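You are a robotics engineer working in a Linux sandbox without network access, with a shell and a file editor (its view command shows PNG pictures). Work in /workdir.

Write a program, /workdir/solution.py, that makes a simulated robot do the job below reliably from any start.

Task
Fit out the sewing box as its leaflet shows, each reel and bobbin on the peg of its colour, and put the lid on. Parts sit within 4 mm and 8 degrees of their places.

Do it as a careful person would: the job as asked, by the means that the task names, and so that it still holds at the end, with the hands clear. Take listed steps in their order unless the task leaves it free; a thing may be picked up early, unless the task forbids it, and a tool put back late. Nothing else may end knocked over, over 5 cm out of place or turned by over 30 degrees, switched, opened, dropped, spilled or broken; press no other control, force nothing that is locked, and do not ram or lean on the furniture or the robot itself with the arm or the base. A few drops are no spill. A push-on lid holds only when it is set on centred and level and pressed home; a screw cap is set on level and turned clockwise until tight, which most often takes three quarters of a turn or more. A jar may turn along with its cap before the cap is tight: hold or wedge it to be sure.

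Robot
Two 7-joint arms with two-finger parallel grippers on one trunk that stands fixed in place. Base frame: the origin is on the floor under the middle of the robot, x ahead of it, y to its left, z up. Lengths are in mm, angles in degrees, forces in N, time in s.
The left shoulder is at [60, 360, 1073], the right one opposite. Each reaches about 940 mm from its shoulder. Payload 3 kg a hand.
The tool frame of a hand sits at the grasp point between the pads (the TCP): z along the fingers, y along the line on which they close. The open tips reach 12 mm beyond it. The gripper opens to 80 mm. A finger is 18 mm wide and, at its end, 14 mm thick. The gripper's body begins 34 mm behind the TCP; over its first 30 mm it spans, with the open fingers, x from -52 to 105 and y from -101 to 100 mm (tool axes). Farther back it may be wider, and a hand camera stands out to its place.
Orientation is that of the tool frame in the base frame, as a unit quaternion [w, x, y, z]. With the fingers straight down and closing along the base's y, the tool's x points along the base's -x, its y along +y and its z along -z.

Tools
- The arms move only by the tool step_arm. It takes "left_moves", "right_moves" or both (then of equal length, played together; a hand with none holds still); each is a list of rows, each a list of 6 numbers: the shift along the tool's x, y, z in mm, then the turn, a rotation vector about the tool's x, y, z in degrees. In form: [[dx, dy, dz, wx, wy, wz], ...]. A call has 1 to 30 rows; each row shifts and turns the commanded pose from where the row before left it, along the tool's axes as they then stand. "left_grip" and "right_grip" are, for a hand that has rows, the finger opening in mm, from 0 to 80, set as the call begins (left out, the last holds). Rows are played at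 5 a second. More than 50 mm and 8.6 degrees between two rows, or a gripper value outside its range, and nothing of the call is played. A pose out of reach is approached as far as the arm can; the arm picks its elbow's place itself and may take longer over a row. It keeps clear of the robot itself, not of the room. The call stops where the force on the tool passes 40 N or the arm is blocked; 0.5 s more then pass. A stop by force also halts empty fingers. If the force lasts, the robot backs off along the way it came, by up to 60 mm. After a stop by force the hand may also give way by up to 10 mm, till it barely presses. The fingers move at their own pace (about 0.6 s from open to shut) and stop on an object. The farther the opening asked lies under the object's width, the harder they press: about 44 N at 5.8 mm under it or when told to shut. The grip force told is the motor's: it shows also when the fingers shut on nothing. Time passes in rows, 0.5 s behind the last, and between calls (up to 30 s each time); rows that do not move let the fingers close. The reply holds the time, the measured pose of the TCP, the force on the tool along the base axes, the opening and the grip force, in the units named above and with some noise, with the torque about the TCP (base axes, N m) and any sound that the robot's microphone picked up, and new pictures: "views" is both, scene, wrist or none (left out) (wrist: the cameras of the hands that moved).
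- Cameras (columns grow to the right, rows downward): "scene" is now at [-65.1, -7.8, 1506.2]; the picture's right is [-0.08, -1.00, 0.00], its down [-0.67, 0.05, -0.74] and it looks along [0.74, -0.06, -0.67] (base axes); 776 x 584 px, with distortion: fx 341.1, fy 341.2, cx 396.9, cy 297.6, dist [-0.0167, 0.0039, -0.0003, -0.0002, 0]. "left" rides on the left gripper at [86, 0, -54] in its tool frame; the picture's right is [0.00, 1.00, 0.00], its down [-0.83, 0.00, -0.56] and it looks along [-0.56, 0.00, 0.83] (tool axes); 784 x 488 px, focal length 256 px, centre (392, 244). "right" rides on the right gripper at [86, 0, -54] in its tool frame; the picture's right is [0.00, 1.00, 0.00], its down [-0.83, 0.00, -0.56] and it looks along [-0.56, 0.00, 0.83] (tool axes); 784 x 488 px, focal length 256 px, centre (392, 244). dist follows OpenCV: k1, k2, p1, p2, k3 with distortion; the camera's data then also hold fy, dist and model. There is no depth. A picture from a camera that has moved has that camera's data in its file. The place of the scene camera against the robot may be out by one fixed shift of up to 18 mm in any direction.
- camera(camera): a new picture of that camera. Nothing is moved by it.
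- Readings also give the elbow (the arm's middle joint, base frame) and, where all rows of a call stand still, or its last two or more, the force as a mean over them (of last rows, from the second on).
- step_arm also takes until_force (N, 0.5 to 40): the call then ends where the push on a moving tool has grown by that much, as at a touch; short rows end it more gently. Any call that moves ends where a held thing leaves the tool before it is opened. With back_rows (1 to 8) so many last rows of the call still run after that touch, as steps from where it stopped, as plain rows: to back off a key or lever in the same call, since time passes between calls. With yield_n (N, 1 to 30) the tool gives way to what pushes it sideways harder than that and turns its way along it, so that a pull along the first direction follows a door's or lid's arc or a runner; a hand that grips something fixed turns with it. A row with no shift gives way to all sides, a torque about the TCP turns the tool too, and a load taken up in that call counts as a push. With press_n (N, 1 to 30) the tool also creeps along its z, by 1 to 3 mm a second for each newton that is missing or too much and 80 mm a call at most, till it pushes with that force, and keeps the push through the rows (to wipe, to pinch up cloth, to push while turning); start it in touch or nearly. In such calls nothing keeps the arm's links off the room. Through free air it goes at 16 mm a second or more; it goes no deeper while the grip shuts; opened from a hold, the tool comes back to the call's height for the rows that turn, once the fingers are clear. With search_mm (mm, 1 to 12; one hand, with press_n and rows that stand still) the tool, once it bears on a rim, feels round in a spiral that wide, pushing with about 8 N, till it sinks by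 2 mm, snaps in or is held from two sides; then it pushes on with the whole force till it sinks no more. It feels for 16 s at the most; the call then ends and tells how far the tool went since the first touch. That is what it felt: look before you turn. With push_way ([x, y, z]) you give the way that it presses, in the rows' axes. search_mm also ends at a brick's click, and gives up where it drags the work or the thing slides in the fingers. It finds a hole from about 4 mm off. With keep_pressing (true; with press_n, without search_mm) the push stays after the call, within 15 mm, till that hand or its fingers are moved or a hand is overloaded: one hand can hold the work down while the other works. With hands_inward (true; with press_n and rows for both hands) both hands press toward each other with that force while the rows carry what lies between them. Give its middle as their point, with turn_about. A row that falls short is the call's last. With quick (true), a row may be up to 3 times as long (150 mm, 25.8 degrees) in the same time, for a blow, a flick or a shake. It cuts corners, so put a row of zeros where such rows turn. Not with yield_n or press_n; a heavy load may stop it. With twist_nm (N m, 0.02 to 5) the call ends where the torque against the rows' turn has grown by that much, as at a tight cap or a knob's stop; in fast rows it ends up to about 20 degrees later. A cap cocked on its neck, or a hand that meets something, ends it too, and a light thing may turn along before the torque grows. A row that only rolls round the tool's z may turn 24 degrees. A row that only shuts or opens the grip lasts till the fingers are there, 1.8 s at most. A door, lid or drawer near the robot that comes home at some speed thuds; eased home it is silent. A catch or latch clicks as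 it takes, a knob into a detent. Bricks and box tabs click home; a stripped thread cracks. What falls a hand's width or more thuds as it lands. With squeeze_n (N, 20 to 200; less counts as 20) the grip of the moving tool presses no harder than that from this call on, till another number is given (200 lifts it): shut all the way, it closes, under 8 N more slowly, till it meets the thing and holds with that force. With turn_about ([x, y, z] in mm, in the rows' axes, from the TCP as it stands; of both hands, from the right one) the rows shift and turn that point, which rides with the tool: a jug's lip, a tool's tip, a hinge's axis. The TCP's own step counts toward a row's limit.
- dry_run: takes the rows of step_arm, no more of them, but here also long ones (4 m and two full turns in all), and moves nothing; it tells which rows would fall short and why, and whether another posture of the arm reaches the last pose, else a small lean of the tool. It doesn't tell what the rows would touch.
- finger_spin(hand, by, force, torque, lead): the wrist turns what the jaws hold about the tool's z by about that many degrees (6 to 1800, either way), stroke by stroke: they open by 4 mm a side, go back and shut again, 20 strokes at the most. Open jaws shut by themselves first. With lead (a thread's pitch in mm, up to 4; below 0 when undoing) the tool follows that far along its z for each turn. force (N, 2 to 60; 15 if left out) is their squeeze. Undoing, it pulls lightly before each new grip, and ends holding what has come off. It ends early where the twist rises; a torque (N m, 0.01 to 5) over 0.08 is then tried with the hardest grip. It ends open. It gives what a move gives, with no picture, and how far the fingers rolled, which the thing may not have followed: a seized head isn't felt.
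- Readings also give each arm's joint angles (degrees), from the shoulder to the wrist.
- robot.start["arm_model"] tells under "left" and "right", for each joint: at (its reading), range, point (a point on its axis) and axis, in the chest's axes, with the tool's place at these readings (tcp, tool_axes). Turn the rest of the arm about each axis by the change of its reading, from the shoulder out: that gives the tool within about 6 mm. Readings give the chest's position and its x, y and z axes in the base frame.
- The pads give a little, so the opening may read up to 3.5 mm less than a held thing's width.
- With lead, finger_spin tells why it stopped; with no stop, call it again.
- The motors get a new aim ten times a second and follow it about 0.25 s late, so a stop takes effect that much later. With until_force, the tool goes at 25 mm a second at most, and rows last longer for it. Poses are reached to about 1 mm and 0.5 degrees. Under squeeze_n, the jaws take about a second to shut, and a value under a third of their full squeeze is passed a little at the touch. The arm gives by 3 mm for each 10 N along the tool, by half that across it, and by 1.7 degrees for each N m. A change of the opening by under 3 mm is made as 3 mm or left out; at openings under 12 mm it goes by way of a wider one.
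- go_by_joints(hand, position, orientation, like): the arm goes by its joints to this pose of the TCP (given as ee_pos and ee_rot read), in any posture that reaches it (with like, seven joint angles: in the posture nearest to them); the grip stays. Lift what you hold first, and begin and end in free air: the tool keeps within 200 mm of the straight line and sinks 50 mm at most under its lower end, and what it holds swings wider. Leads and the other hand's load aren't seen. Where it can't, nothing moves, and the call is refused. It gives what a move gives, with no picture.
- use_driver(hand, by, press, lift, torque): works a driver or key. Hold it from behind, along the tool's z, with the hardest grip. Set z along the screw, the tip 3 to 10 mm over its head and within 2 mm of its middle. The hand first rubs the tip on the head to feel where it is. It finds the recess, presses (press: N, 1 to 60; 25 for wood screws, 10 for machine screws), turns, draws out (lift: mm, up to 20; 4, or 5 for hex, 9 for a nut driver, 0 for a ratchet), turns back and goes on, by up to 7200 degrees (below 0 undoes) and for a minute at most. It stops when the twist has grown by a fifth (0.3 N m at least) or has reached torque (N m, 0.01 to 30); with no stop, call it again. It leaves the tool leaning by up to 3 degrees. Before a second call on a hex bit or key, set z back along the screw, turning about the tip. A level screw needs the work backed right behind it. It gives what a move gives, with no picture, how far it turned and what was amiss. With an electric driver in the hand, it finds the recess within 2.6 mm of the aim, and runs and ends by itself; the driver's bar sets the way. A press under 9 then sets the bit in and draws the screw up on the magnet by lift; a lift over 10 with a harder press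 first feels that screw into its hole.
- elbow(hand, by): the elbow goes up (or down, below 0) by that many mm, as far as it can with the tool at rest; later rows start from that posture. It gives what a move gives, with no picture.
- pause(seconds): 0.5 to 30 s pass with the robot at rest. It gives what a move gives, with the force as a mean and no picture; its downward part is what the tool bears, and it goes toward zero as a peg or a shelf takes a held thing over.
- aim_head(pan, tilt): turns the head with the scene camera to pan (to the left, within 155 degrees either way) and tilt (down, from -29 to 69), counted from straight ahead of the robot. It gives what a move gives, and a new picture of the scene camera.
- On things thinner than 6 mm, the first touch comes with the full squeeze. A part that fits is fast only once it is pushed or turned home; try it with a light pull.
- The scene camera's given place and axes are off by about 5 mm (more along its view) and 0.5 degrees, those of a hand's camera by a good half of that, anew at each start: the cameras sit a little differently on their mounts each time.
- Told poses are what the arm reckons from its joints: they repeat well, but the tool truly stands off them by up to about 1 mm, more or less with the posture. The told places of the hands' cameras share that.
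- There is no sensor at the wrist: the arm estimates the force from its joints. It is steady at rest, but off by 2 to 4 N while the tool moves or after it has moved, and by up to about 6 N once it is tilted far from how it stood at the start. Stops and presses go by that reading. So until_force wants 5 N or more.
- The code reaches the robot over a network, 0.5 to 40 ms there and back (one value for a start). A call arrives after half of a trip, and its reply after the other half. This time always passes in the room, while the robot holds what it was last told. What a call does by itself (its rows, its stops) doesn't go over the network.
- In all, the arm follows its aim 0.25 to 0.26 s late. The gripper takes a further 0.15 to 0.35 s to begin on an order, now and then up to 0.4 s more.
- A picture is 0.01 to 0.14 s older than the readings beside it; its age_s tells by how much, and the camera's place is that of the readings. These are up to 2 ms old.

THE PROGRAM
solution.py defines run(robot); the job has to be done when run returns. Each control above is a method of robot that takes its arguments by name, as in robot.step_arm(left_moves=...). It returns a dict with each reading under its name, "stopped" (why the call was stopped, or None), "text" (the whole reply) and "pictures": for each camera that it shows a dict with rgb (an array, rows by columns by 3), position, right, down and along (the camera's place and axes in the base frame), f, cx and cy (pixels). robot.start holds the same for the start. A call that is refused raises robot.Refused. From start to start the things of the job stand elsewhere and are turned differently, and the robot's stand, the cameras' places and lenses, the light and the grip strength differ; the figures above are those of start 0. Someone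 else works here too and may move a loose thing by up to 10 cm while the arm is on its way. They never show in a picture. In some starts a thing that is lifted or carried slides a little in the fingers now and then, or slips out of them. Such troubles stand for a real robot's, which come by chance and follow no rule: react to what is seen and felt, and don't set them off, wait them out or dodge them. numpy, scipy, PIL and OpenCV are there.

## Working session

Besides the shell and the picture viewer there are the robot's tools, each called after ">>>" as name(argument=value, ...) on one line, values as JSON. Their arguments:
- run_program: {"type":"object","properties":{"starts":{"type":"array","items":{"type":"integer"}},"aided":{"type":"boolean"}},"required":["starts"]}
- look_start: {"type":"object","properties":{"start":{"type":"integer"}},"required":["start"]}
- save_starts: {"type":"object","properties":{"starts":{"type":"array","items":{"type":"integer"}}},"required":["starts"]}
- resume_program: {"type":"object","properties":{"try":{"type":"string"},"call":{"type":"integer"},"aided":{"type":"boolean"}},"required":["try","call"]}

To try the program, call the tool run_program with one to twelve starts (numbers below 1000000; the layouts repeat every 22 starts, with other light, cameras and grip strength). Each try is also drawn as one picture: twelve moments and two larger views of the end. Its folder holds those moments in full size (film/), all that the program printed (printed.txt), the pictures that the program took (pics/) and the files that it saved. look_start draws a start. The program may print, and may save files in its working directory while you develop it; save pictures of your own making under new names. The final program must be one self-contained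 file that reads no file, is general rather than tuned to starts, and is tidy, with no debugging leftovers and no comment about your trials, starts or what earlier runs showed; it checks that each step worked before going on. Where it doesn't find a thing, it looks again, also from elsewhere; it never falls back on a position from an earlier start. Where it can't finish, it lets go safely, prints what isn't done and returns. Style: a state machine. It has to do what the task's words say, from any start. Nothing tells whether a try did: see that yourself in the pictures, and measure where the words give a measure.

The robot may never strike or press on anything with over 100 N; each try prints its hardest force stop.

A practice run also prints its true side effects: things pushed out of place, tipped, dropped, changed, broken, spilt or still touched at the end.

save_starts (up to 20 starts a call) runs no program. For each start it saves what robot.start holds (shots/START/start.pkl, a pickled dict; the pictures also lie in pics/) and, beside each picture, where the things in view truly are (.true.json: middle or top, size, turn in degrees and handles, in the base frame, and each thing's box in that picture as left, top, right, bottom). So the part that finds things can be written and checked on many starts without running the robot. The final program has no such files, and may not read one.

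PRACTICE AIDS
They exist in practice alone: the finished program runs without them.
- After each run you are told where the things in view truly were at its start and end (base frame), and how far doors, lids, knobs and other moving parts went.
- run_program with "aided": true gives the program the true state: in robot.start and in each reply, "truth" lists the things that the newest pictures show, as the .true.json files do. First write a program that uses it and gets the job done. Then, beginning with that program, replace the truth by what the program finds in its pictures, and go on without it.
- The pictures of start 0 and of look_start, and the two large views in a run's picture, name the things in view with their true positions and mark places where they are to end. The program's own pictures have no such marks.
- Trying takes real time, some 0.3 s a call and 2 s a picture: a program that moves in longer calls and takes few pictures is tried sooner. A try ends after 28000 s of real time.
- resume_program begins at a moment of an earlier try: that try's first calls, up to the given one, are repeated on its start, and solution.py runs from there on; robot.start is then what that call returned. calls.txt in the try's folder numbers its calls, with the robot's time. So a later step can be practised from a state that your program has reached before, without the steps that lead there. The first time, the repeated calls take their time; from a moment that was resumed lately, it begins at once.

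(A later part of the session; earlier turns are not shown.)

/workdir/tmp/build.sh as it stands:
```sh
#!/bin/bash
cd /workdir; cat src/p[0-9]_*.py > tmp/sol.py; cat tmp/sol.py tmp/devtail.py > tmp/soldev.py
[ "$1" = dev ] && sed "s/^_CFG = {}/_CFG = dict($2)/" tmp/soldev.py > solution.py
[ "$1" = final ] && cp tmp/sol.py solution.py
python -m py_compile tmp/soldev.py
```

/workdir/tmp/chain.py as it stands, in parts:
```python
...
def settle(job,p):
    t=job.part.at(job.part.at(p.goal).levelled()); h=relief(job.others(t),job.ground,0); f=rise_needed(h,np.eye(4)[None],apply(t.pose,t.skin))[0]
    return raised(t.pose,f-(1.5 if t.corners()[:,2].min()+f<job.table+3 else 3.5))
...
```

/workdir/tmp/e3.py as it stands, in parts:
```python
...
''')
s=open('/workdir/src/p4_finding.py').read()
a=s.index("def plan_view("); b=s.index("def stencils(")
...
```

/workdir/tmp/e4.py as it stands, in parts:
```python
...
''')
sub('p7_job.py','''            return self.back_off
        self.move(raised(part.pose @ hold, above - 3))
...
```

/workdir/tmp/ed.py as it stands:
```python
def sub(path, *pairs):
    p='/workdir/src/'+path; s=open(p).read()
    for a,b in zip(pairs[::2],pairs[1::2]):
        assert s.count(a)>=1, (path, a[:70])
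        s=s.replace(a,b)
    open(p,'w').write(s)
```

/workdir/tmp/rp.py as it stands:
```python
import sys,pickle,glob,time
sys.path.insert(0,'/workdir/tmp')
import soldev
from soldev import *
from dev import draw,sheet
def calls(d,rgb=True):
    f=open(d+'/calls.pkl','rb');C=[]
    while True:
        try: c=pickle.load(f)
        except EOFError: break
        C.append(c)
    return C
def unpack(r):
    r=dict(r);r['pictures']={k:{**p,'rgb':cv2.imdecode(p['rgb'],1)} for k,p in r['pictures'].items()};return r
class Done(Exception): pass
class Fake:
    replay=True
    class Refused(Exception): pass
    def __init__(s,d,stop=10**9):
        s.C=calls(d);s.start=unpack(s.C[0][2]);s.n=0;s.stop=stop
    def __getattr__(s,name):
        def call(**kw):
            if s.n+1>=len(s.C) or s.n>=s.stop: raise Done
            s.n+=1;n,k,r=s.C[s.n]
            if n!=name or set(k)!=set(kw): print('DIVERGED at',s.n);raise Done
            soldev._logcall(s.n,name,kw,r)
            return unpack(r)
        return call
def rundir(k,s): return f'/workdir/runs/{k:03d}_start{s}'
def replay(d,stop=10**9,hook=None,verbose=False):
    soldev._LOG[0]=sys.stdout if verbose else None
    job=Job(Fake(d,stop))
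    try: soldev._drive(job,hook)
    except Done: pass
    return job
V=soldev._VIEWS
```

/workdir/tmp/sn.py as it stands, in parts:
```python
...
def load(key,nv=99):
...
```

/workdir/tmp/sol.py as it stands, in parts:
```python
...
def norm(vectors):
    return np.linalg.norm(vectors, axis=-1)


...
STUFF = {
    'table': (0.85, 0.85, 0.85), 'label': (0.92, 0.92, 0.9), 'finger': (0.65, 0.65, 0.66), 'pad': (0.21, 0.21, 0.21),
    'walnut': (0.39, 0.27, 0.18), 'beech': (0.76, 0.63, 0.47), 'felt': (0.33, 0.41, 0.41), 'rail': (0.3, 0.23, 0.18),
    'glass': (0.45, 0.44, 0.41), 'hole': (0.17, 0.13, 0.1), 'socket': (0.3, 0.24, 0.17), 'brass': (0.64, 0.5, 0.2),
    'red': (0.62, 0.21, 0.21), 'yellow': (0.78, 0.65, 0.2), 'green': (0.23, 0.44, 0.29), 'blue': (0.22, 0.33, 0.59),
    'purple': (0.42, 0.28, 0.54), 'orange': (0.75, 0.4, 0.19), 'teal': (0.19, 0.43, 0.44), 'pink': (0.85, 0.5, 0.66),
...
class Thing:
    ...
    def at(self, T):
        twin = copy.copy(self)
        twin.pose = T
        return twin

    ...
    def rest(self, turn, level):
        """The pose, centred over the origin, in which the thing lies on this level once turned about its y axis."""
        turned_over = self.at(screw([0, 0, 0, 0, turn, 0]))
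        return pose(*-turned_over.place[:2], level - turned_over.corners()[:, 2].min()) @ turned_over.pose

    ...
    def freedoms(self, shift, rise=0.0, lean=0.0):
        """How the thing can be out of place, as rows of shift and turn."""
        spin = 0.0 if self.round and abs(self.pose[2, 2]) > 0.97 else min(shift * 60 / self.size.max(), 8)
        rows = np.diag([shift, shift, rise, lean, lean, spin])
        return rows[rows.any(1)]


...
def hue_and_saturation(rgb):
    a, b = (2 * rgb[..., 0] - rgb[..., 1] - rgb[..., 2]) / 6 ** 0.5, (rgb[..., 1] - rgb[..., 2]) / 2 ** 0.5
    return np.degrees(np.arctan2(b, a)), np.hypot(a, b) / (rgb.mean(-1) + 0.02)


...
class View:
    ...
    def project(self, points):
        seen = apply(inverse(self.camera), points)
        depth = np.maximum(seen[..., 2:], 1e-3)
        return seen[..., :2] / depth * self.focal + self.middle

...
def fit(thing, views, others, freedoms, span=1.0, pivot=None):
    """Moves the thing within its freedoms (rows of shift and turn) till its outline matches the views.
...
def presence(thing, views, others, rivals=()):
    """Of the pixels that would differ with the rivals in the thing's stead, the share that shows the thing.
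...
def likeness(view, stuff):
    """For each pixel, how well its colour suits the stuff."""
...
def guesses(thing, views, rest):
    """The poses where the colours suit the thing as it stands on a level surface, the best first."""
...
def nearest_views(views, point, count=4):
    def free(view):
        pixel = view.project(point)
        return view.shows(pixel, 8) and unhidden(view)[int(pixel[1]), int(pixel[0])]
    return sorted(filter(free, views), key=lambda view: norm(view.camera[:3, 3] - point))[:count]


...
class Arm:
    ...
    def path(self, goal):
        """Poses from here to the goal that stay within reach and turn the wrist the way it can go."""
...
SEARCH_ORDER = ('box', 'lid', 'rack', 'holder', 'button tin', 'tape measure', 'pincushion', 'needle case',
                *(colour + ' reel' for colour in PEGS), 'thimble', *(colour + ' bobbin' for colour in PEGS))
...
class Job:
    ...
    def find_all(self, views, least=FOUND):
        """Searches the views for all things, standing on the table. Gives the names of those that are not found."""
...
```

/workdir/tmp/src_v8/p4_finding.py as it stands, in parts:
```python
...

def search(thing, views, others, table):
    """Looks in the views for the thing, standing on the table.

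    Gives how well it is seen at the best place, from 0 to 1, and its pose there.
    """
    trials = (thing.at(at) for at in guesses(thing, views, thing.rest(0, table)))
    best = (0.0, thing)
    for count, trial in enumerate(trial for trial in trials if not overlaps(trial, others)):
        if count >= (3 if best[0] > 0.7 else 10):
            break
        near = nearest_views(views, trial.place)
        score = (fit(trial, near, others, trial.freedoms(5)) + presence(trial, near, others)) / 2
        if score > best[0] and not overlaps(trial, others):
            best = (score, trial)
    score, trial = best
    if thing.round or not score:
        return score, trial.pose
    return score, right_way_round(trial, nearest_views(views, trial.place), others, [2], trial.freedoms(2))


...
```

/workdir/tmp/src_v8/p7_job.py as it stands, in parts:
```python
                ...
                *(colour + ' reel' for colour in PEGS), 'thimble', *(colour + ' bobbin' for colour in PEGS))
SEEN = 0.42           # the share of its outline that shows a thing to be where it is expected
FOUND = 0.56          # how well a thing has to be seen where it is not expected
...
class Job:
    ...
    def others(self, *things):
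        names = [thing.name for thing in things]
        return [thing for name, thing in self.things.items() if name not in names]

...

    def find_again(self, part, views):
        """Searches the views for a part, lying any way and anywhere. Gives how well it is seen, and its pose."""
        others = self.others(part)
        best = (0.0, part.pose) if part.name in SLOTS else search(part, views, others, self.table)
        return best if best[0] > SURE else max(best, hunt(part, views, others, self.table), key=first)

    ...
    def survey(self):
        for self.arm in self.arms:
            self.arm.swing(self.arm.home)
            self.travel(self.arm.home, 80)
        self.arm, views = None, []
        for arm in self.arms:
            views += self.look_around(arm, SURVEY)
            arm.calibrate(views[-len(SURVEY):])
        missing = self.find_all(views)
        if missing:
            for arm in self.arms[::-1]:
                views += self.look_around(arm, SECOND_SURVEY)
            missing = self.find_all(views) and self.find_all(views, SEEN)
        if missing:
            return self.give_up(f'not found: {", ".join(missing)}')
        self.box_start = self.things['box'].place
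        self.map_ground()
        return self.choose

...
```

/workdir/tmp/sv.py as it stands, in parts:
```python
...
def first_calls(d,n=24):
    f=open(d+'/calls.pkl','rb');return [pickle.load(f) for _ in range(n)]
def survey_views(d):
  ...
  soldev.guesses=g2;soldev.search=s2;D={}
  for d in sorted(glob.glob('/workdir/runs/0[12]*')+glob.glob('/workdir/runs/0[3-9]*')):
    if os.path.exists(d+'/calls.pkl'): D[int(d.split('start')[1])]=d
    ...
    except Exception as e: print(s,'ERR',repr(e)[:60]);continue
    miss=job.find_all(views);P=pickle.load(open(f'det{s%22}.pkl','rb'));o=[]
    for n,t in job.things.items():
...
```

```bash
cd /workdir/tmp && export OMP_NUM_THREADS=1 OPENBLAS_NUM_THREADS=1 && ./build.sh && cat > tb.py <<'E'
# thimble against yellow bobbin, in the survey of every logged start
from sv import *
D={}
for d in sorted(glob.glob('/workdir/runs/0[12]*')+glob.glob('/workdir/runs/0[3-9]*')):
    if os.path.exists(d+'/calls.pkl'): D[int(d.split('start')[1])]=d
for s in sorted(D)[int(sys.argv[1])::2]:
    try: job,views=survey_views(D[s])
    except Exception as e: print(s,'ERR',repr(e)[:60]);continue
    P=pickle.load(open(f'det{s%22}.pkl','rb'))
    T={n:job.models[n].at(p) for n,p in P.items() if n in job.models}
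    names=('thimble','yellow bobbin');oth=[t for n,t in T.items() if n not in names];o=[]
    for spot in names:
        R={}
        for n in names:
            t=job.models[n].at(P[spot]);near=nearest_views(views,t.place)
            f=fit(t,near,oth,t.freedoms(5));p=presence(t,near,oth);R[n]=t
            o.append(f'{n[0]}@{spot[0]} {f:.2f} {p:.2f}')
        other=[n for n in names if n!=spot][0]
        o.append(f'[{presence(R[spot],near,oth,[R[other]]):.2f}]')
    print(s,*o,flush=True)
E
(python tb.py 0 > tb0.txt &  python tb.py 1 > tb1.txt; wait); sort -n tb0.txt tb1.txt
```

```text
1 t@t 1.00 0.97 y@t 0.60 0.89 [1.00] t@y 0.47 0.85 y@y 0.96 0.89 [0.67]
2 t@t 1.00 0.97 y@t 0.57 0.84 [0.96] t@y 0.53 0.92 y@y 0.89 0.93 [0.54]
3 t@t 1.00 0.99 y@t 0.57 0.93 [1.00] t@y 0.70 0.86 y@y 0.99 0.95 [0.55]
4 t@t 0.99 0.99 y@t 0.57 0.91 [0.97] t@y 0.65 0.91 y@y 0.99 0.98 [0.67]
6 t@t 1.00 0.98 y@t 0.56 0.90 [0.98] t@y 0.63 0.88 y@y 0.94 0.93 [0.65]
8 t@t 1.00 0.97 y@t 0.55 0.89 [0.99] t@y 0.67 0.95 y@y 0.99 0.99 [0.64]
12 t@t 1.00 0.98 y@t 0.69 0.92 [0.99] t@y 0.67 0.96 y@y 0.96 0.94 [0.51]
19 t@t 0.97 0.95 y@t 0.61 0.89 [0.99] t@y 0.58 0.87 y@y 0.92 0.89 [0.47]
24 t@t 0.85 0.96 y@t 0.55 0.87 [0.96] t@y 0.59 0.92 y@y 0.83 0.93 [0.57]
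25 t@t 1.00 0.99 y@t 0.57 0.92 [1.00] t@y 0.54 0.82 y@y 0.79 0.93 [0.54]
26 t@t 0.99 0.99 y@t 0.61 0.92 [0.96] t@y 0.67 0.91 y@y 0.98 0.97 [0.71]
27 t@t 1.00 0.97 y@t 0.59 0.88 [1.00] t@y 0.56 0.83 y@y 0.81 0.83 [0.65]
28 t@t 1.00 0.99 y@t 0.59 0.91 [0.98] t@y 0.72 0.89 y@y 0.95 0.94 [0.70]
31 t@t 0.95 0.92 y@t 0.63 0.88 [0.96] t@y 0.61 0.89 y@y 0.91 0.92 [0.59]
37 t@t 1.00 0.96 y@t 0.55 0.89 [1.00] t@y 0.53 0.76 y@y 0.86 0.83 [0.56]
38 t@t 0.90 0.97 y@t 0.59 0.90 [0.96] t@y 0.61 0.86 y@y 0.94 0.90 [0.70]
39 t@t 1.00 0.99 y@t 0.55 0.91 [0.96] t@y 0.67 0.87 y@y 1.00 0.94 [0.62]
40 t@t 1.00 0.97 y@t 0.59 0.89 [1.00] t@y 0.67 0.86 y@y 0.91 0.89 [0.67]
41 t@t 1.00 0.99 y@t 0.65 0.92 [1.00] t@y 0.56 0.86 y@y 0.93 0.87 [0.40]
42 t@t 1.00 0.98 y@t 0.51 0.91 [1.00] t@y 0.64 0.88 y@y 1.00 0.96 [0.62]
43 t@t 1.00 0.99 y@t 0.53 0.90 [1.00] t@y 0.66 0.96 y@y 0.99 0.98 [0.70]
44 t@t 1.00 0.98 y@t 0.61 0.92 [0.99] t@y 0.55 0.85 y@y 0.95 0.91 [0.70]
45 t@t 1.00 0.98 y@t 0.62 0.91 [0.98] t@y 0.56 0.86 y@y 0.94 0.93 [0.69]
46 t@t 1.00 0.98 y@t 0.53 0.86 [0.93] t@y 0.64 0.93 y@y 0.93 0.95 [0.58]
47 t@t 1.00 0.97 y@t 0.57 0.90 [0.99] t@y 0.75 0.86 y@y 0.96 0.93 [0.54]
48 t@t 1.00 0.99 y@t 0.58 0.93 [0.96] t@y 0.63 0.92 y@y 0.97 0.98 [0.66]
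49 t@t 1.00 0.99 y@t 0.59 0.91 [1.00] t@y 0.61 0.85 y@y 0.87 0.88 [0.68]
50 t@t 0.99 0.99 y@t 0.65 0.92 [0.98] t@y 0.73 0.91 y@y 0.93 0.94 [0.69]
51 t@t 1.00 0.99 y@t 0.64 0.93 [1.00] t@y 0.63 0.78 y@y 0.83 0.79 [0.47]
52 t@t 0.99 0.98 y@t 0.59 0.91 [0.99] t@y 0.61 0.96 y@y 0.94 0.98 [0.66]
53 t@t 1.00 0.97 y@t 0.63 0.89 [0.99] t@y 0.57 0.87 y@y 0.97 0.92 [0.61]
54 t@t 0.98 0.99 y@t 0.62 0.93 [1.00] t@y 0.62 0.89 y@y 0.89 0.87 [0.49]
55 t@t 1.00 0.99 y@t 0.62 0.92 [0.98] t@y 0.66 0.93 y@y 0.99 0.95 [0.69]
56 t@t 1.00 0.96 y@t 0.61 0.89 [1.00] t@y 0.60 0.90 y@y 0.90 0.92 [0.53]
57 t@t 1.00 0.94 y@t 0.55 0.87 [1.00] t@y 0.51 0.86 y@y 0.91 0.96 [0.74]
58 t@t 0.93 0.96 y@t 0.60 0.90 [0.99] t@y 0.68 0.86 y@y 0.95 0.92 [0.62]
59 t@t 1.00 0.97 y@t 0.66 0.91 [0.98] t@y 0.61 0.77 y@y 0.94 0.83 [0.54]
60 t@t 1.00 0.98 y@t 0.60 0.90 [0.97] t@y 0.66 0.88 y@y 0.88 0.88 [0.64]
61 t@t 0.99 0.99 y@t 0.60 0.92 [0.97] t@y 0.69 0.86 y@y 0.90 0.92 [0.67]
62 t@t 1.00 0.98 y@t 0.67 0.91 [1.00] t@y 0.70 0.91 y@y 0.97 0.95 [0.68]
63 t@t 0.99 0.95 y@t 0.56 0.87 [0.99] t@y 0.60 0.87 y@y 0.99 0.90 [0.44]
64 t@t 1.00 0.98 y@t 0.62 0.91 [1.00] t@y 0.60 0.85 y@y 1.00 0.93 [0.62]
65 t@t 0.99 1.00 y@t 0.58 0.92 [1.00] t@y 0.60 0.95 y@y 0.99 0.99 [0.67]
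66 t@t 1.00 0.97 y@t 0.59 0.91 [0.99] t@y 0.62 0.83 y@y 0.90 0.87 [0.66]
67 t@t 0.92 0.97 y@t 0.64 0.91 [0.99] t@y 0.57 0.85 y@y 0.97 0.92 [0.69]
68 t@t 0.94 0.97 y@t 0.56 0.87 [0.95] t@y 0.61 0.92 y@y 0.82 0.91 [0.56]
69 t@t 1.00 0.98 y@t 0.55 0.93 [0.99] t@y 0.72 0.85 y@y 0.99 0.95 [0.55]
70 t@t 0.98 0.98 y@t 0.60 0.91 [0.96] t@y 0.53 0.91 y@y 0.97 0.96 [0.63]
71 t@t 1.00 0.97 y@t 0.55 0.87 [1.00] t@y 0.67 0.87 y@y 0.97 0.90 [0.63]
72 t@t 1.00 0.99 y@t 0.57 0.92 [0.97] t@y 0.70 0.88 y@y 0.96 0.95 [0.67]
73 t@t 1.00 0.98 y@t 0.63 0.92 [0.99] t@y 0.42 0.70 y@y 0.80 0.77 [0.53]
74 t@t 1.00 0.98 y@t 0.54 0.91 [0.99] t@y 0.63 0.91 y@y 0.92 0.98 [0.60]
75 t@t 1.00 0.95 y@t 0.65 0.89 [0.99] t@y 0.66 0.89 y@y 0.95 0.94 [0.62]
76 t@t 1.00 0.94 y@t 0.57 0.87 [1.00] t@y 0.60 0.88 y@y 0.96 0.88 [0.41]
77 t@t 0.97 0.98 y@t 0.58 0.92 [0.99] t@y 0.72 0.94 y@y 1.00 0.96 [0.71]
78 t@t 1.00 0.97 y@t 0.62 0.90 [1.00] t@y 0.62 0.92 y@y 0.92 0.93 [0.51]
79 t@t 1.00 0.95 y@t 0.63 0.90 [0.99] t@y 0.60 0.85 y@y 1.00 0.97 [0.73]
80 t@t 1.00 0.97 y@t 0.60 0.90 [1.00] t@y 0.61 0.86 y@y 0.88 0.93 [0.61]
```

```bash
cd /workdir/tmp && export OMP_NUM_THREADS=1 OPENBLAS_NUM_THREADS=1 && python - <<'E'
from ed import sub
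sub('p4_finding.py','''def search(thing, views, others, table):
''','''def settle(thing, views, others):
    """Fits a thing that stands about there to the nearest views. Gives how well it is seen, from 0 to 1."""
    near = nearest_views(views, thing.place)
    return (fit(thing, near, others, thing.freedoms(5)) + presence(thing, near, others)) / 2


def search(thing, views, others, table):
''','''        if count >= (3 if best[0] > 0.7 else 10):
            break
        near = nearest_views(views, trial.place)
        score = (fit(trial, near, others, trial.freedoms(5)) + presence(trial, near, others)) / 2
''','''        if count >= (3 if best[0] > 0.9 else 10):
            break
        score = settle(trial, views, others)
''')
sub('p7_job.py','''SEEN = 0.42 ''','''LOOKALIKES = ('thimble', 'yellow bobbin')
SEEN = 0.42 ''','''    def find_again(self, part, views):
''','''    def tell_apart(self, views):
        """Swaps the two things that look alike if they fit better in each other's places."""
        pair = [self.things[name] for name in LOOKALIKES]
        ways = [[thing.at(other.pose) for thing, other in zip(pair, pair[::order])] for order in (1, -1)]
        best = max(ways, key=lambda way: sum(settle(thing, views, self.others(*pair)) for thing in way))
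        self.things.update(zip(LOOKALIKES, best))

    def find_again(self, part, views):
''','''        self.box_start = self.things['box'].place
''','''        self.tell_apart(views)
        self.box_start = self.things['box'].place
''')
E
./build.sh && sed -i 's/miss=job.find_all(views);P=/t0=time.time();miss=job.find_all(views);b=job.things["thimble"].place;job.tell_apart(views);sw=norm(b-job.things["thimble"].place)>5;miss+=["SWAP"]*int(sw);miss+=[round(time.time()-t0)];P=/' sv.py && (timeout 570 python sv.py 0 > sv0.txt & timeout 570 python sv.py 1 > sv1.txt; wait); sort -n sv0.txt sv1.txt
```

```text
1 8 [15] 
2 8 [15] 
3 8 [15] 
4 8 [14] 
6 8 [14] 
8 8 [15] 
12 8 [14] 
19 8 [15] 
24 8 [15] 
25 8 [16] 
26 8 [16] 
27 8 [17] 
28 8 [16] 
31 8 [16] {'blue reel': 0.7}
37 8 [16] 
38 8 [17] 
39 8 [16] 
40 8 [17] 
41 8 [17] 
42 8 [16] 
43 8 [16] 
44 8 [15] 
45 8 [14] rank lid 3 
46 8 [15] 
47 8 [15] 
48 8 [15] 
49 8 [15] 
50 8 [16] 
51 8 [19] 
52 8 [18] 
53 8 [18] 
54 8 [17] 
55 8 [16] {'blue reel': 0.61}
56 8 [18] 
57 8 [17] {'needle case': 0.7, 'blue reel': 0.64}
58 8 [17] 
59 8 [17] 
60 8 [17] 
61 8 [18] 
62 8 [17] 
63 8 [18] 
64 8 [17] 
65 8 [18] 
66 8 [18] 
67 8 [16] 
68 8 [17] 
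69 8 [17] 
70 8 [17] 
71 8 [18] 
72 8 [17] 
73 8 [15] 
74 8 [15] 
75 8 [18] 
76 8 [16] 
77 8 ['SWAP', 17] 
78 8 [16] 
79 8 [15] 
80 8 [15] 
```

```bash
cd /workdir/tmp && export OMP_NUM_THREADS=1 OPENBLAS_NUM_THREADS=1 && cat > tb2.py <<'E'
from sv import *
D={}
for d in sorted(glob.glob('/workdir/runs/0[12]*')+glob.glob('/workdir/runs/0[3-9]*')):
    if os.path.exists(d+'/calls.pkl'): D[int(d.split('start')[1])]=d
ims=[]
for s in (77,55,57,31,76,78):
    job,views=survey_views(D[s])
    P=pickle.load(open(f'det{s%22}.pkl','rb'))
    row=[]
    for n,stuff in (('thimble','brass'),('yellow bobbin','yellow'),('blue reel','blue')):
        t=job.models[n].at(P[n]);g=guesses(t,views,t.rest(0,740))
        k=next((k for k,x in enumerate(g) if norm((x-t.pose)[:2,3])<12),99)
        o=[]
        for v in nearest_views(views,t.place)[:3]:
            p=v.project(t.place).astype(int);c=v.image[p[1]-2:p[1]+3,p[0]-2:p[0]+3].reshape(-1,3).mean(0)
            o.append((np.round(hue_and_saturation(c),2).tolist(),int(likeness(v,stuff)[p[1],p[0]])))
            crop=cv2.getRectSubPix(v.image,(50,50),tuple(map(float,p)));row.append(cv2.resize(crop,None,fx=2.5,fy=2.5))
        print(s,n,'rank',k,'of',len(g),np.round(hue_and_saturation(np.array(STUFF[stuff])),2),o)
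    ims.append(np.hstack(row))
cv2.imwrite('a.png',np.clip(np.vstack(ims)*230,0,255)[...,::-1])
E
python tb2.py
```

```text
77 thimble rank 0 of 7 [41.86  0.68] [([41.810001373291016, 0.699999988079071], 252), ([43.540000915527344, 0.6600000262260437], 247), ([41.45000076293945, 0.7699999809265137], 236)]
77 yellow bobbin rank 0 of 6 [47.67  0.76] [([47.380001068115234, 0.5199999809265137], 107), ([46.5099983215332, 0.75], 237), ([47.939998626708984, 0.7599999904632568], 247)]
77 blue reel rank 1 of 8 [-136.83    0.67] [([-127.16999816894531, 0.36000001430511475], 124), ([-136.92999267578125, 0.6299999952316284], 252), ([-136.1699981689453, 0.6000000238418579], 246)]
55 thimble rank 0 of 7 [41.86  0.68] [([41.459999084472656, 0.6600000262260437], 251), ([43.310001373291016, 0.6800000071525574], 245), ([41.47999954223633, 0.7200000286102295], 249)]
55 yellow bobbin rank 0 of 6 [47.67  0.76] [([47.25, 0.49000000953674316], 115), ([47.63999938964844, 0.6899999976158142], 231), ([48.400001525878906, 0.699999988079071], 246)]
55 blue reel rank 1 of 7 [-136.83    0.67] [([-134.5399932861328, 0.6299999952316284], 251), ([-135.92999267578125, 0.6399999856948853], 251), ([-136.7100067138672, 0.6100000143051147], 249)]
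57 thimble rank 0 of 7 [41.86  0.68] [([41.7400016784668, 0.7099999785423279], 254), ([42.599998474121094, 0.7200000286102295], 252), ([42.939998626708984, 0.7099999785423279], 246)]
57 yellow bobbin rank 0 of 5 [47.67  0.76] [([42.13999938964844, 0.3499999940395355], 0), ([47.56999969482422, 0.699999988079071], 239), ([-110.9000015258789, 0.12999999523162842], 0)]
57 blue reel rank 1 of 7 [-136.83    0.67] [([-132.19000244140625, 0.5899999737739563], 233), ([-135.8800048828125, 0.6399999856948853], 253), ([-136.17999267578125, 0.6399999856948853], 242)]
31 thimble rank 0 of 7 [41.86  0.68] [([42.0, 0.6800000071525574], 254), ([42.5, 0.6700000166893005], 253), ([42.040000915527344, 0.6800000071525574], 254)]
31 yellow bobbin rank 0 of 5 [47.67  0.76] [([43.75, 0.20000000298023224], 0), ([45.79999923706055, 0.4699999988079071], 77), ([40.220001220703125, 0.800000011920929], 213)]
31 blue reel rank 2 of 4 [-136.83    0.67] [([-133.8699951171875, 0.6100000143051147], 243), ([-20.270000457763672, 0.09000000357627869], 0), ([22.920000076293945, 0.20999999344348907], 0)]
76 thimble rank 0 of 6 [41.86  0.68] [([41.310001373291016, 0.6899999976158142], 253), ([42.59000015258789, 0.6800000071525574], 252), ([42.58000183105469, 0.6800000071525574], 253)]
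76 yellow bobbin rank 1 of 5 [47.67  0.76] [([43.209999084472656, 0.1899999976158142], 0), ([45.20000076293945, 0.3499999940395355], 30), ([45.66999816894531, 0.6899999976158142], 238)]
76 blue reel rank 1 of 6 [-136.83    0.67] [([-33.119998931884766, 0.09000000357627869], 0), ([-133.27000427246094, 0.47999998927116394], 208), ([-136.69000244140625, 0.6200000047683716], 251)]
78 thimble rank 0 of 7 [41.86  0.68] [([41.869998931884766, 0.699999988079071], 254), ([42.689998626708984, 0.699999988079071], 253), ([42.91999816894531, 0.6800000071525574], 250)]
78 yellow bobbin rank 1 of 6 [47.67  0.76] [([37.93000030517578, 0.18000000715255737], 0), ([43.11000061035156, 0.3799999952316284], 0), ([49.04999923706055, 0.7200000286102295], 239)]
78 blue reel rank 0 of 4 [-136.83    0.67] [([-95.76000213623047, 0.10999999940395355], 0), ([5.690000057220459, 0.10999999940395355], 0), ([-134.7899932861328, 0.6000000238418579], 253)][ WARN:0@5.142] global loadsave.cpp:1063 imwrite_ Unsupported depth image for selected encoder is fallbacked to CV_8U.
```

View /workdir/tmp/a.png

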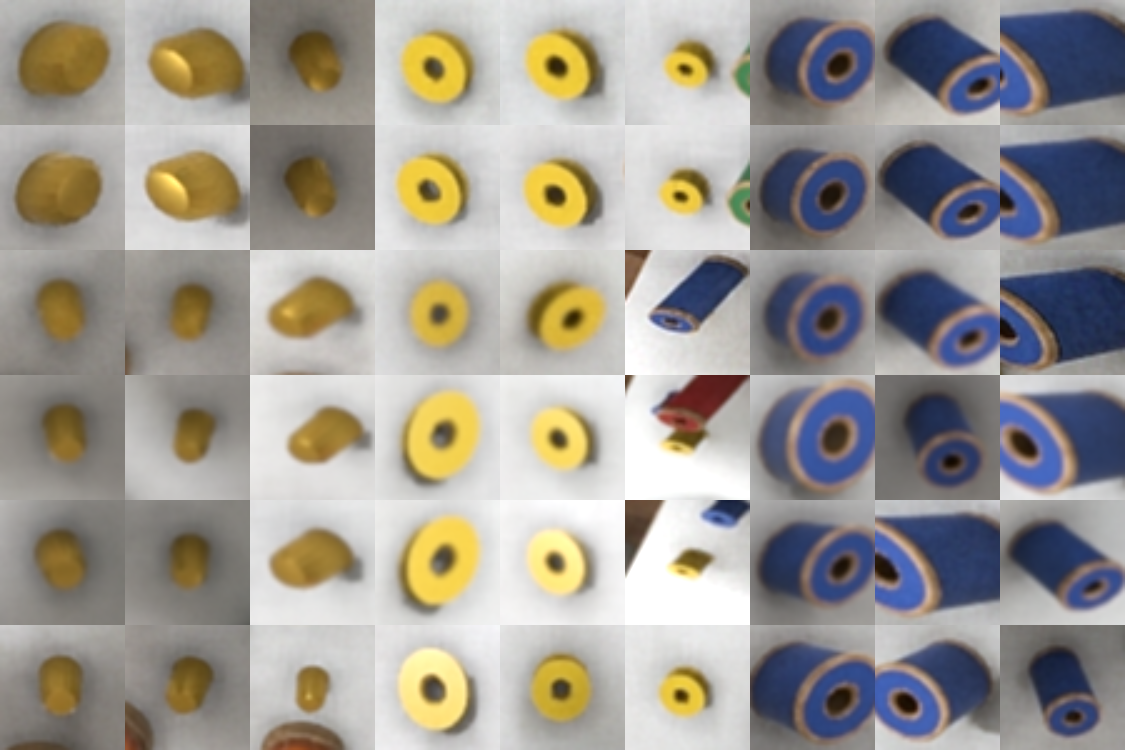

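```bash
cd /workdir/tmp && export OMP_NUM_THREADS=1 OPENBLAS_NUM_THREADS=1 && cat > tb3.py <<'E'
from sv import *
D={}
for d in sorted(glob.glob('/workdir/runs/0[12]*')+glob.glob('/workdir/runs/0[3-9]*')):
    if os.path.exists(d+'/calls.pkl'): D[int(d.split('start')[1])]=d
ims=[]
for s,n in ((77,'thimble'),(55,'blue reel'),(57,'blue reel'),(57,'needle case'),(31,'blue reel')):
    job,views=survey_views(D[s])
    P=pickle.load(open(f'det{s%22}.pkl','rb'))
    job.find_all(views)
    oth=[job.things[k] for k in SEARCH_ORDER[:SEARCH_ORDER.index(n)]]
    t=job.models[n].at(P[n]);g=guesses(t,views,t.rest(0,job.table))
    g=min(g,key=lambda x:norm((x-t.pose)[:2,3]));u=t.at(g)
    print(s,n,'guess off',np.round((g-t.pose)[:3,3],1))
    near=nearest_views(views,u.place)
    for k in range(3):
        f=fit(u,near,oth,u.freedoms(5));print('  ',np.round((u.pose-t.pose)[:3,3],1),round(f,2),round(presence(u,near,oth),2))
    u=t.at(t.pose);f=fit(u,near,oth,u.freedoms(2));print('   true',np.round((u.pose-t.pose)[:3,3],1),round(f,2),round(presence(u,near,oth),2), [round(presence(u,[v],oth),2) for v in near],[int(norm(v.camera[:3,3]-u.place)) for v in near])
E
python tb3.py
```

```text
77 thimble guess off [-2.1  0.6  1.9]
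   [-1.1  0.5  1.9] 0.77 0.95
   [-1.1  0.5  1.9] 0.77 0.95
   [-1.1  0.5  1.9] 0.77 0.95
   true [-0.8  1.3  0. ] 0.95 0.98 [np.float64(0.97), np.float64(0.93), np.float64(1.0), np.float64(1.0)] [246, 269, 287, 297]
55 blue reel guess off [0.6 5.7 1.6]
   [-0.1  3.   1.6] 0.48 0.74
   [-0.  -1.6  1.6] 0.63 0.82
   [-0.  -1.6  1.6] 0.63 0.82
   true [-0.   0.2  0. ] 0.77 0.9 [np.float64(0.89), np.float64(0.93), np.float64(0.9), np.float64(0.86)] [282, 322, 338, 609]
57 blue reel guess off [-0.5  3.5  1.3]
   [1.  2.  1.3] 0.49 0.79
   [1.  2.  1.3] 0.49 0.79
   [ 1.  -0.5  1.3] 0.58 0.85
   true [1.  0.3 0. ] 0.7 0.89 [np.float64(0.82), np.float64(0.89), np.float64(0.95), np.float64(0.89)] [271, 305, 357, 632]
57 needle case guess off [-0.4  1.3  1.1]
   [-1.7  0.1  1.1] 0.57 0.82
   [-1.7  0.1  1.1] 0.57 0.82
   [-1.7  0.1  1.1] 0.57 0.82
   true [-1.3  0.1  0. ] 0.56 0.82 [np.float64(0.8), np.float64(0.79), np.float64(0.85), np.float64(0.83)] [210, 232, 300, 333]
31 blue reel guess off [-2.   5.1  0.3]
   [-0.6  0.7  0.3] 0.57 0.83
   [-0.6  0.8  0.3] 0.56 0.83
   [-0.6  0.8  0.3] 0.54 0.83
   true [-0.6  0.8  0. ] 0.58 0.84 [np.float64(0.75), np.float64(0.91), np.float64(0.81), np.float64(0.9)] [231, 266, 284, 287]
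```

```bash
cd /workdir/tmp && awk '/STATE choose/{c++} {a[NR]=$0} END{}' ../runs/030_start79/log.txt; n=$(grep -n "STATE approach tape" ../runs/030_start79/log.txt | head -1 | cut -d: -f1); sed -n "$n,\$p" ../runs/030_start79/log.txt | cut -c1-190 | head -150
```

```text
STATE approach tape measure
    plan right cost 3.9 fall 14.0 pick [50.  0.] 638 place [30.29  0.  ] 682 hold [ 0.  0. 24.] open 62 lean 0>0>0 roll 0.00 0.00 to box
  #398 r 20 {'right_grip': 62.0} t748 [760.4, -203.0, 845.2] F [0.5, 0.9, 0.9] o 61.9  
  #399 r 1 {'views': 'wrist'} t749 [760.4, -202.9, 845.2] F [0.3, 0.9, 1.0] o 61.9  
    fit tape measure [399] sup 0.88 at [ 760.28 -202.54  741.44] d [0.18 0.12 0.  ] [ 0.  0. -0.]
  #400 r 4 {'until_force': 10} t752 [760.3, -202.4, 777.4] F [-0.1, -0.7, 1.6] o 61.9  
  #401 r 1 {'views': 'wrist'} t753 [760.3, -202.5, 777.4] F [0.1, -0.6, 1.8] o 61.9  
    presence tape measure 0.69
    fit tape measure [399, 401] sup 0.88 at [ 760.64 -202.37  740.58] d [ 0.36  0.17 -0.86] [ 0.  0. -0.]
  #402 r 2  t754 [760.4, -202.3, 774.1] F [0.0, -0.9, 1.5] o 61.9  
STATE descend tape measure
  #403 r 5 {'until_force': 8} t756 [760.6, -202.6, 764.5] F [1.0, -0.7, 1.2] o 61.9  
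STATE grasp tape measure
  #404 r 6 {'squeeze_n': 200, 'right_grip': 0.0} t758 [760.9, -202.8, 764.8] F [0.0, -0.8, 0.5] o 47.6  
  #405 r 1 {'views': 'wrist'} t759 [760.9, -202.8, 764.8] F [0.1, -0.8, 0.4] o 47.6  
    fit tape measure [405] sup 0.81 at [ 761.11 -202.68  740.58] d [ 0.11 -0.   -0.  ] [ 0.  0. -0.]
    fit tape measure [405] sup 0.82 at [ 761.05 -202.72  740.63] d [-0.06 -0.04  0.05] [0.01 0.06 0.  ]
STATE carry tape measure
  #406 r 5  t761 [760.3, -202.6, 779.8] F [0.7, -1.6, -1.0] o 47.6  
  #407 r 4  t762 [760.6, -202.6, 817.4] F [0.8, -0.5, -1.9] o 47.6  
  #408 r 12  t764 [749.3, -109.0, 821.9] F [-0.4, -2.3, 0.2] o 0.0 STOP stopped in row 6 (right hand): the held thing left the tool; 
STATE back_off tape measure
  #409 r 8  t766 [749.2, -109.4, 882.3] F [0.3, -0.4, -1.0] o 0.0  
STATE search_again tape measure
  #410 r 5 {'right_grip': 80.0} t768 [728.1, -179.1, 900.6] F [0.2, 0.8, 0.2] o 79.4  
  #411 r 1 {'views': 'wrist'} t768 [728.1, -178.9, 900.5] F [0.1, 0.8, 0.0] o 79.4  
  #412 r 7 {'right_grip': 80.0} t771 [788.0, -109.0, 899.3] F [-0.8, -0.2, 0.4] o 79.4  
  #413 r 1 {'views': 'wrist'} t771 [788.0, -109.1, 899.5] F [-0.8, -0.1, 0.5] o 79.4  
  #414 r 8 {'right_grip': 80.0} t774 [728.0, -39.0, 900.4] F [0.4, -0.3, 0.8] o 79.4  
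  #415 r 1 {'views': 'wrist'} t774 [728.0, -39.3, 900.2] F [0.6, -0.4, 0.6] o 79.4  
    fit box [415, 413, 411] sup 0.70 at [763.32 -10.84 740.66] d [-1.62 -0.46  0.  ] [0.   0.   0.01]
    fit box [415, 413, 411] sup 0.70 at [763.31 -10.88 740.76] d [-0.01 -0.04  0.1 ] [ 0.  0. -0.]
    fit tape measure [415, 413, 411] sup 0.03 at [736.13 -11.62 748.61] d [-0.68 -0.6  -0.16] [-0.03 -0.15 -0.  ]
    fit tape measure [415, 413, 411] sup 0.12 at [729.23 -16.15 754.2 ] d [-7.58 -5.13  5.44] [ 1.75 -4.2   0.01]
    search tape measure () (array([ 751.9, -221.5,  740.7]), 0, 0) 0.59 0s
    hunt tape measure 3 [ 752.3 -220.6  749.9] 104 lean 180 0.87 2s
  #416 r 9 {'right_grip': 80.0} t780 [734.7, -173.9, 851.5] F [1.0, 0.5, 0.7] o 79.4  
  #417 r 1 {'views': 'wrist'} t780 [734.6, -173.7, 851.4] F [1.0, 0.5, 0.9] o 79.4  
  #418 r 15 {'right_grip': 80.0} t784 [702.6, -215.3, 849.9] F [0.9, 0.3, 0.6] o 79.4  
  #419 r 1 {'views': 'wrist'} t785 [702.6, -215.2, 849.9] F [0.9, 0.2, 0.5] o 79.4  
  #420 r 15 {'right_grip': 80.0} t788 [725.1, -262.6, 850.5] F [-0.7, -0.2, -0.2] o 79.4  
  #421 r 1 {'views': 'wrist'} t789 [725.1, -262.5, 850.7] F [-0.8, -0.1, -0.2] o 79.4  
  #422 r 14 {'right_grip': 80.0} t793 [776.8, -264.5, 850.5] F [-1.4, 0.7, 0.4] o 79.4  
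  #423 r 1 {'views': 'wrist'} t793 [776.8, -264.4, 850.6] F [-1.5, 0.8, 0.2] o 79.4  
  #424 r 13 {'right_grip': 80.0} t797 [801.7, -219.6, 850.4] F [-0.2, -0.2, 1.6] o 79.4  
  #425 r 1 {'views': 'wrist'} t798 [801.7, -219.6, 850.5] F [-0.2, -0.2, 1.7] o 79.4  
    search tape measure () (array([ 752.5, -222.1,  740.7]), 0, 0) 0.60 0s
    hunt tape measure 5 [ 751.8 -222.8  749.4] -90 lean 180 0.90 3s
STATE choose tape measure
STATE make_way tape measure
STATE approach tape measure
    plan right cost 11.2 fall 0.0 pick [-77.78 -40.  ] 651 place [90.   44.04] 552 hold [-5.79  0.    2.11] open 62 lean 180>96>90 roll -0.00 0.00 to [622.95  19.5  768.12]
  #426 r 30 {'right_grip': 62.0} t812 [759.7, -226.4, 842.7] F [-0.7, 1.5, -0.6] o 61.6  
  #427 r 23 {'right_grip': 62.0} t817 [753.5, -227.2, 837.6] F [-1.2, -0.9, -1.1] o 61.6  
  #428 r 1 {'views': 'wrist'} t818 [753.4, -227.3, 837.3] F [-1.2, -0.8, -1.2] o 61.6  
    fit tape measure [428] sup 0.92 at [ 752.24 -221.91  759.47] d [-0.04 -0.16  0.  ] [ 0.  0. -0.]
  #429 r 4 {'until_force': 10} t821 [753.8, -227.7, 776.0] F [-1.3, -1.4, 1.2] o 61.6  
  #430 r 1 {'views': 'wrist'} t822 [753.8, -227.7, 776.1] F [-1.1, -1.4, 1.2] o 61.6  
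    fit tape measure [428, 430] sup 0.90 at [ 752.22 -221.84  759.58] d [-0.02  0.06  0.11] [ 0.  0. -0.]
  #431 r 2  t822 [753.6, -227.7, 772.6] F [-0.8, -1.8, 1.0] o 61.6  
STATE descend tape measure
  #432 r 7 {'until_force': 8} t824 [753.5, -227.4, 757.8] F [-1.2, -0.8, 0.7] o 61.6  
STATE grasp tape measure
  #433 r 6 {'squeeze_n': 200, 'right_grip': 0.0} t827 [753.3, -227.6, 757.8] F [-0.7, -0.4, 0.2] o 50.0  
  #434 r 1 {'views': 'wrist'} t827 [753.3, -227.5, 757.8] F [-0.8, -0.3, 0.2] o 50.0  
    fit tape measure [434] sup 0.87 at [ 752.03 -221.93  759.58] d [-0.06 -0.06  0.  ] [ 0.  0. -0.]
    fit tape measure [434] sup 0.88 at [ 752.06 -222.03  759.08] d [ 0.03 -0.1  -0.5 ] [-0.01 -0.01 -0.  ]
STATE carry tape measure
  #435 r 5  t829 [753.5, -227.9, 772.9] F [-0.3, -1.4, -1.8] o 50.0  
  #436 r 2  t830 [753.3, -227.6, 781.8] F [-1.5, -1.9, -0.7] o 50.0  
  #437 r 30  t836 [623.4, 21.7, 822.2] F [-2.2, -3.2, -0.5] o 50.0  
STATE align tape measure
  #438 r 2 {'until_force': 10} t837 [623.5, 21.9, 821.9] F [-2.3, -3.4, -0.3] o 50.0  
  #439 r 1 {'views': 'wrist'} t838 [623.6, 21.8, 822.0] F [-2.3, -3.4, -0.3] o 50.0  
  #440 r 5 {'until_force': 10} t841 [622.7, 22.0, 789.3] F [-1.5, -2.2, -0.2] o 50.0  
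  #441 r 1 {'views': 'wrist'} t842 [622.7, 22.1, 789.4] F [-1.5, -2.2, -0.3] o 50.0  
STATE insert tape measure
  #442 r 2 {'until_force': 10} t844 [622.8, 21.8, 784.7] F [-2.3, -2.5, -0.4] o 50.0  
  #443 r 10 {'until_force': 8} t846 [622.8, 21.8, 773.1] F [-2.5, -2.7, -0.8] o 50.0  
  #444 r 2 {'until_force': 8} t847 [622.9, 21.8, 773.3] F [-2.5, -2.7, -0.8] o 50.0  
STATE release tape measure
  #445 r 6 {'right_grip': 62.0} t849 [622.9, 21.8, 773.2] F [-1.4, -1.5, -0.3] o 61.9  
  #446 r 7  t851 [623.2, 21.1, 802.4] F [-2.5, -2.1, -2.0] o 61.9  
  #447 r 3 {'right_grip': 80.0} t852 [623.0, 21.3, 846.9] F [-2.1, -2.3, -1.9] o 80.1  
STATE check tape measure
STATE search_again tape measure
  #448 r 14 {'right_grip': 80.0} t856 [602.8, -40.9, 899.8] F [-0.3, 0.2, -0.5] o 80.1  
  #449 r 1 {'views': 'wrist'} t856 [602.9, -40.8, 899.8] F [-0.2, 0.3, -0.5] o 80.1  
  #450 r 7 {'right_grip': 80.0} t858 [663.0, 29.2, 899.7] F [-0.8, 0.3, 1.6] o 80.1  
  #451 r 1 {'views': 'wrist'} t859 [663.0, 29.1, 899.8] F [-0.8, 0.2, 1.5] o 80.1  
  #452 r 8 {'right_grip': 80.0} t862 [603.1, 99.9, 899.8] F [-0.9, 0.5, 0.3] o 80.1  
  #453 r 1 {'views': 'wrist'} t862 [603.1, 99.7, 899.8] F [-0.8, 0.5, 0.0] o 80.1  
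    fit box [451, 449, 453] sup 0.82 at [764.69 -10.64 740.34] d [ 1.38  0.24 -0.32] [0. 0. 0.]
    fit tape measure [451, 449, 453] sup 0.06 at [738.11 -10.59 748.36] d [-0.08  0.18  0.02] [ 0.03 -0.06  0.  ]
    fit tape measure [451, 449, 453] sup 0.12 at [734.89 -17.33 745.47] d [-3.3  -6.56 -2.88] [-0.74 -0.8   0.  ]
    search tape measure () (array([626.3,  30.1, 740.7]), 0, 0) 0.25 0s
    hunt tape measure 3 [624.9  29.3 765.5] 91 lean 95 0.81 2s
  #454 r 5 {'right_grip': 80.0} t866 [590.2, 65.0, 877.9] F [1.0, -0.9, 0.3] o 80.1  
  #455 r 1 {'views': 'wrist'} t867 [590.1, 65.1, 877.7] F [1.0, -0.8, 0.3] o 80.1  
  #456 r 15 {'right_grip': 80.0} t871 [577.1, 14.9, 878.1] F [0.7, 0.4, -0.4] o 80.1  
  #457 r 1 {'views': 'wrist'} t872 [577.0, 15.0, 877.9] F [0.6, 0.2, -0.6] o 80.1  
  #458 r 15 {'right_grip': 80.0} t875 [615.8, -19.7, 877.7] F [-0.4, 0.7, 1.6] o 80.1  
  #459 r 1 {'views': 'wrist'} t876 [615.8, -19.6, 877.7] F [-0.5, 0.8, 1.6] o 80.1  
  #460 r 14 {'right_grip': 80.0} t879 [664.5, -1.3, 878.2] F [-1.5, -1.1, 0.0] o 80.1  
  #461 r 1 {'views': 'wrist'} t880 [664.5, -1.3, 878.3] F [-1.5, -0.9, 0.2] o 80.1  
  #462 r 13 {'right_grip': 80.0} t883 [670.0, 50.6, 876.8] F [0.9, -1.0, 1.3] o 80.1  
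  #463 r 1 {'views': 'wrist'} t884 [670.1, 50.5, 876.9] F [0.9, -1.1, 1.3] o 80.1  
    search tape measure () (array([627.4,  37. , 740.7]), 0, 0) 0.27 0s
    hunt tape measure 5 [624.8  29.3 765.8] 91 lean 96 0.88 4s
STATE choose tape measure
STATE make_way tape measure
STATE approach tape measure
    plan left cost 6.1 fall 0.0 pick [-89.06  26.31] 541 place [-160.  -47.] 596 hold [ 4.7   0.   10.71] open 62 lean 96>23>0 roll 0.00 0.00 to [618.28 -92.08 750.08]
  #464 r 30 {'right_grip': 80.0} t896 [651.4, -386.4, 1005.8] F [-0.5, 0.7, 0.4] o 80.1  
  #465 r 4 {'right_grip': 80.0} t897 [649.6, -430.1, 1018.0] F [2.0, 1.4, 0.9] o 80.1  
  #466 r 0 {'hand': 'right', 'position': [650.0, -430.0, 1020.0], 'orientation': [0.0, 0.0, 1.0, 0.0], 'like': [0.0, 15.0, 0.0, 120.0, 0.0, 55.0, 0.0]} t898 [650.3, -430.0, 1020.6] F [1.7, 0
  #467 l 23 {'left_grip': 62.0} t903 [624.8, 31.2, 848.6] F [-0.7, -0.1, -0.5] o 61.9  
  #468 l 1 {'views': 'wrist'} t904 [624.8, 31.4, 848.6] F [-0.6, 0.0, -0.4] o 61.9  
    fit tape measure [468] sup 1.00 at [625.01  18.31 765.8 ] d [ 0.06 -0.92  0.  ] [ 0.   -0.   -0.67]
  #469 l 3 {'until_force': 10} t906 [625.3, 30.3, 803.7] F [-1.2, 0.1, -0.3] o 61.9  
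  #470 l 1 {'views': 'wrist'} t907 [625.3, 30.3, 803.7] F [-1.1, 0.2, -0.4] o 61.9  
    presence tape measure 0.63
    fit tape measure [468, 470] sup 1.00 at [625.06  19.38 766.88] d [0.04 1.07 1.07] [-0.   -0.   -0.08]
    presence tape measure 0.67
  #471 l 2  t908 [625.2, 30.5, 802.4] F [-1.0, 0.1, -0.4] o 61.9  
STATE descend tape measure
  #472 l 12 {'until_force': 8} t911 [624.9, 30.5, 770.3] F [-2.2, -0.3, 0.3] o 61.9  
STATE grasp tape measure
  #473 l 6 {'squeeze_n': 200, 'left_grip': 0.0} t913 [625.4, 30.6, 770.3] F [-1.3, -0.2, 0.8] o 50.4  
  #474 l 1 {'views': 'wrist'} t914 [625.4, 30.6, 770.3] F [-1.3, -0.2, 0.8] o 50.4  
    fit tape measure [474] sup 0.64 at [625.55  19.44 766.88] d [0.11 0.06 0.  ] [-0.  0. -0.]
    fit tape measure [474] sup 0.85 at [625.49  19.62 766.35] d [-0.05  0.18 -0.53] [-0.13 -0.02  0.08]
STATE carry tape measure
  #475 l 5  t916 [625.7, 31.0, 785.1] F [-0.3, -0.2, 0.2] o 50.4  
  #476 l 2  t916 [625.5, 31.1, 793.7] F [-0.7, 0.7, -1.2] o 50.4  
  #477 l 16  t920 [617.6, -91.8, 809.5] F [-1.2, 0.9, -0.9] o 50.4  
STATE align tape measure
  #478 l 2 {'until_force': 10} t921 [618.1, -91.5, 810.3] F [-2.2, 1.4, -0.4] o 50.4  
  #479 l 1 {'views': 'wrist'} t922 [618.1, -91.5, 810.4] F [-1.7, 1.1, -0.4] o 50.4  
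  #480 l 5 {'until_force': 10} t924 [618.0, -92.0, 777.5] F [-0.5, 1.7, -0.3] o 50.4  
  #481 l 1 {'views': 'wrist'} t925 [618.1, -92.0, 777.7] F [-0.4, 1.7, -0.3] o 50.4  
STATE insert tape measure
  #482 l 2 {'until_force': 10} t926 [618.1, -92.2, 772.7] F [-0.4, 2.6, 0.1] o 50.4  
  #483 l 10 {'until_force': 8} t928 [618.6, -91.8, 761.7] F [-1.2, 1.6, -0.2] o 50.4  
  #484 l 2 {'until_force': 8} t929 [618.6, -91.9, 762.0] F [-1.3, 1.4, -0.1] o 50.4  
STATE release tape measure
  #485 l 6 {'left_grip': 62.0} t931 [618.6, -91.9, 761.9] F [-1.3, 1.5, 0.3] o 62.3  
  #486 l 8  t933 [618.6, -92.0, 791.7] F [-0.8, 1.2, -1.7] o 62.3  
  #487 l 3 {'left_grip': 80.0} t934 [618.4, -92.1, 836.8] F [-0.4, 1.7, -1.4] o 80.1  
STATE check tape measure
```

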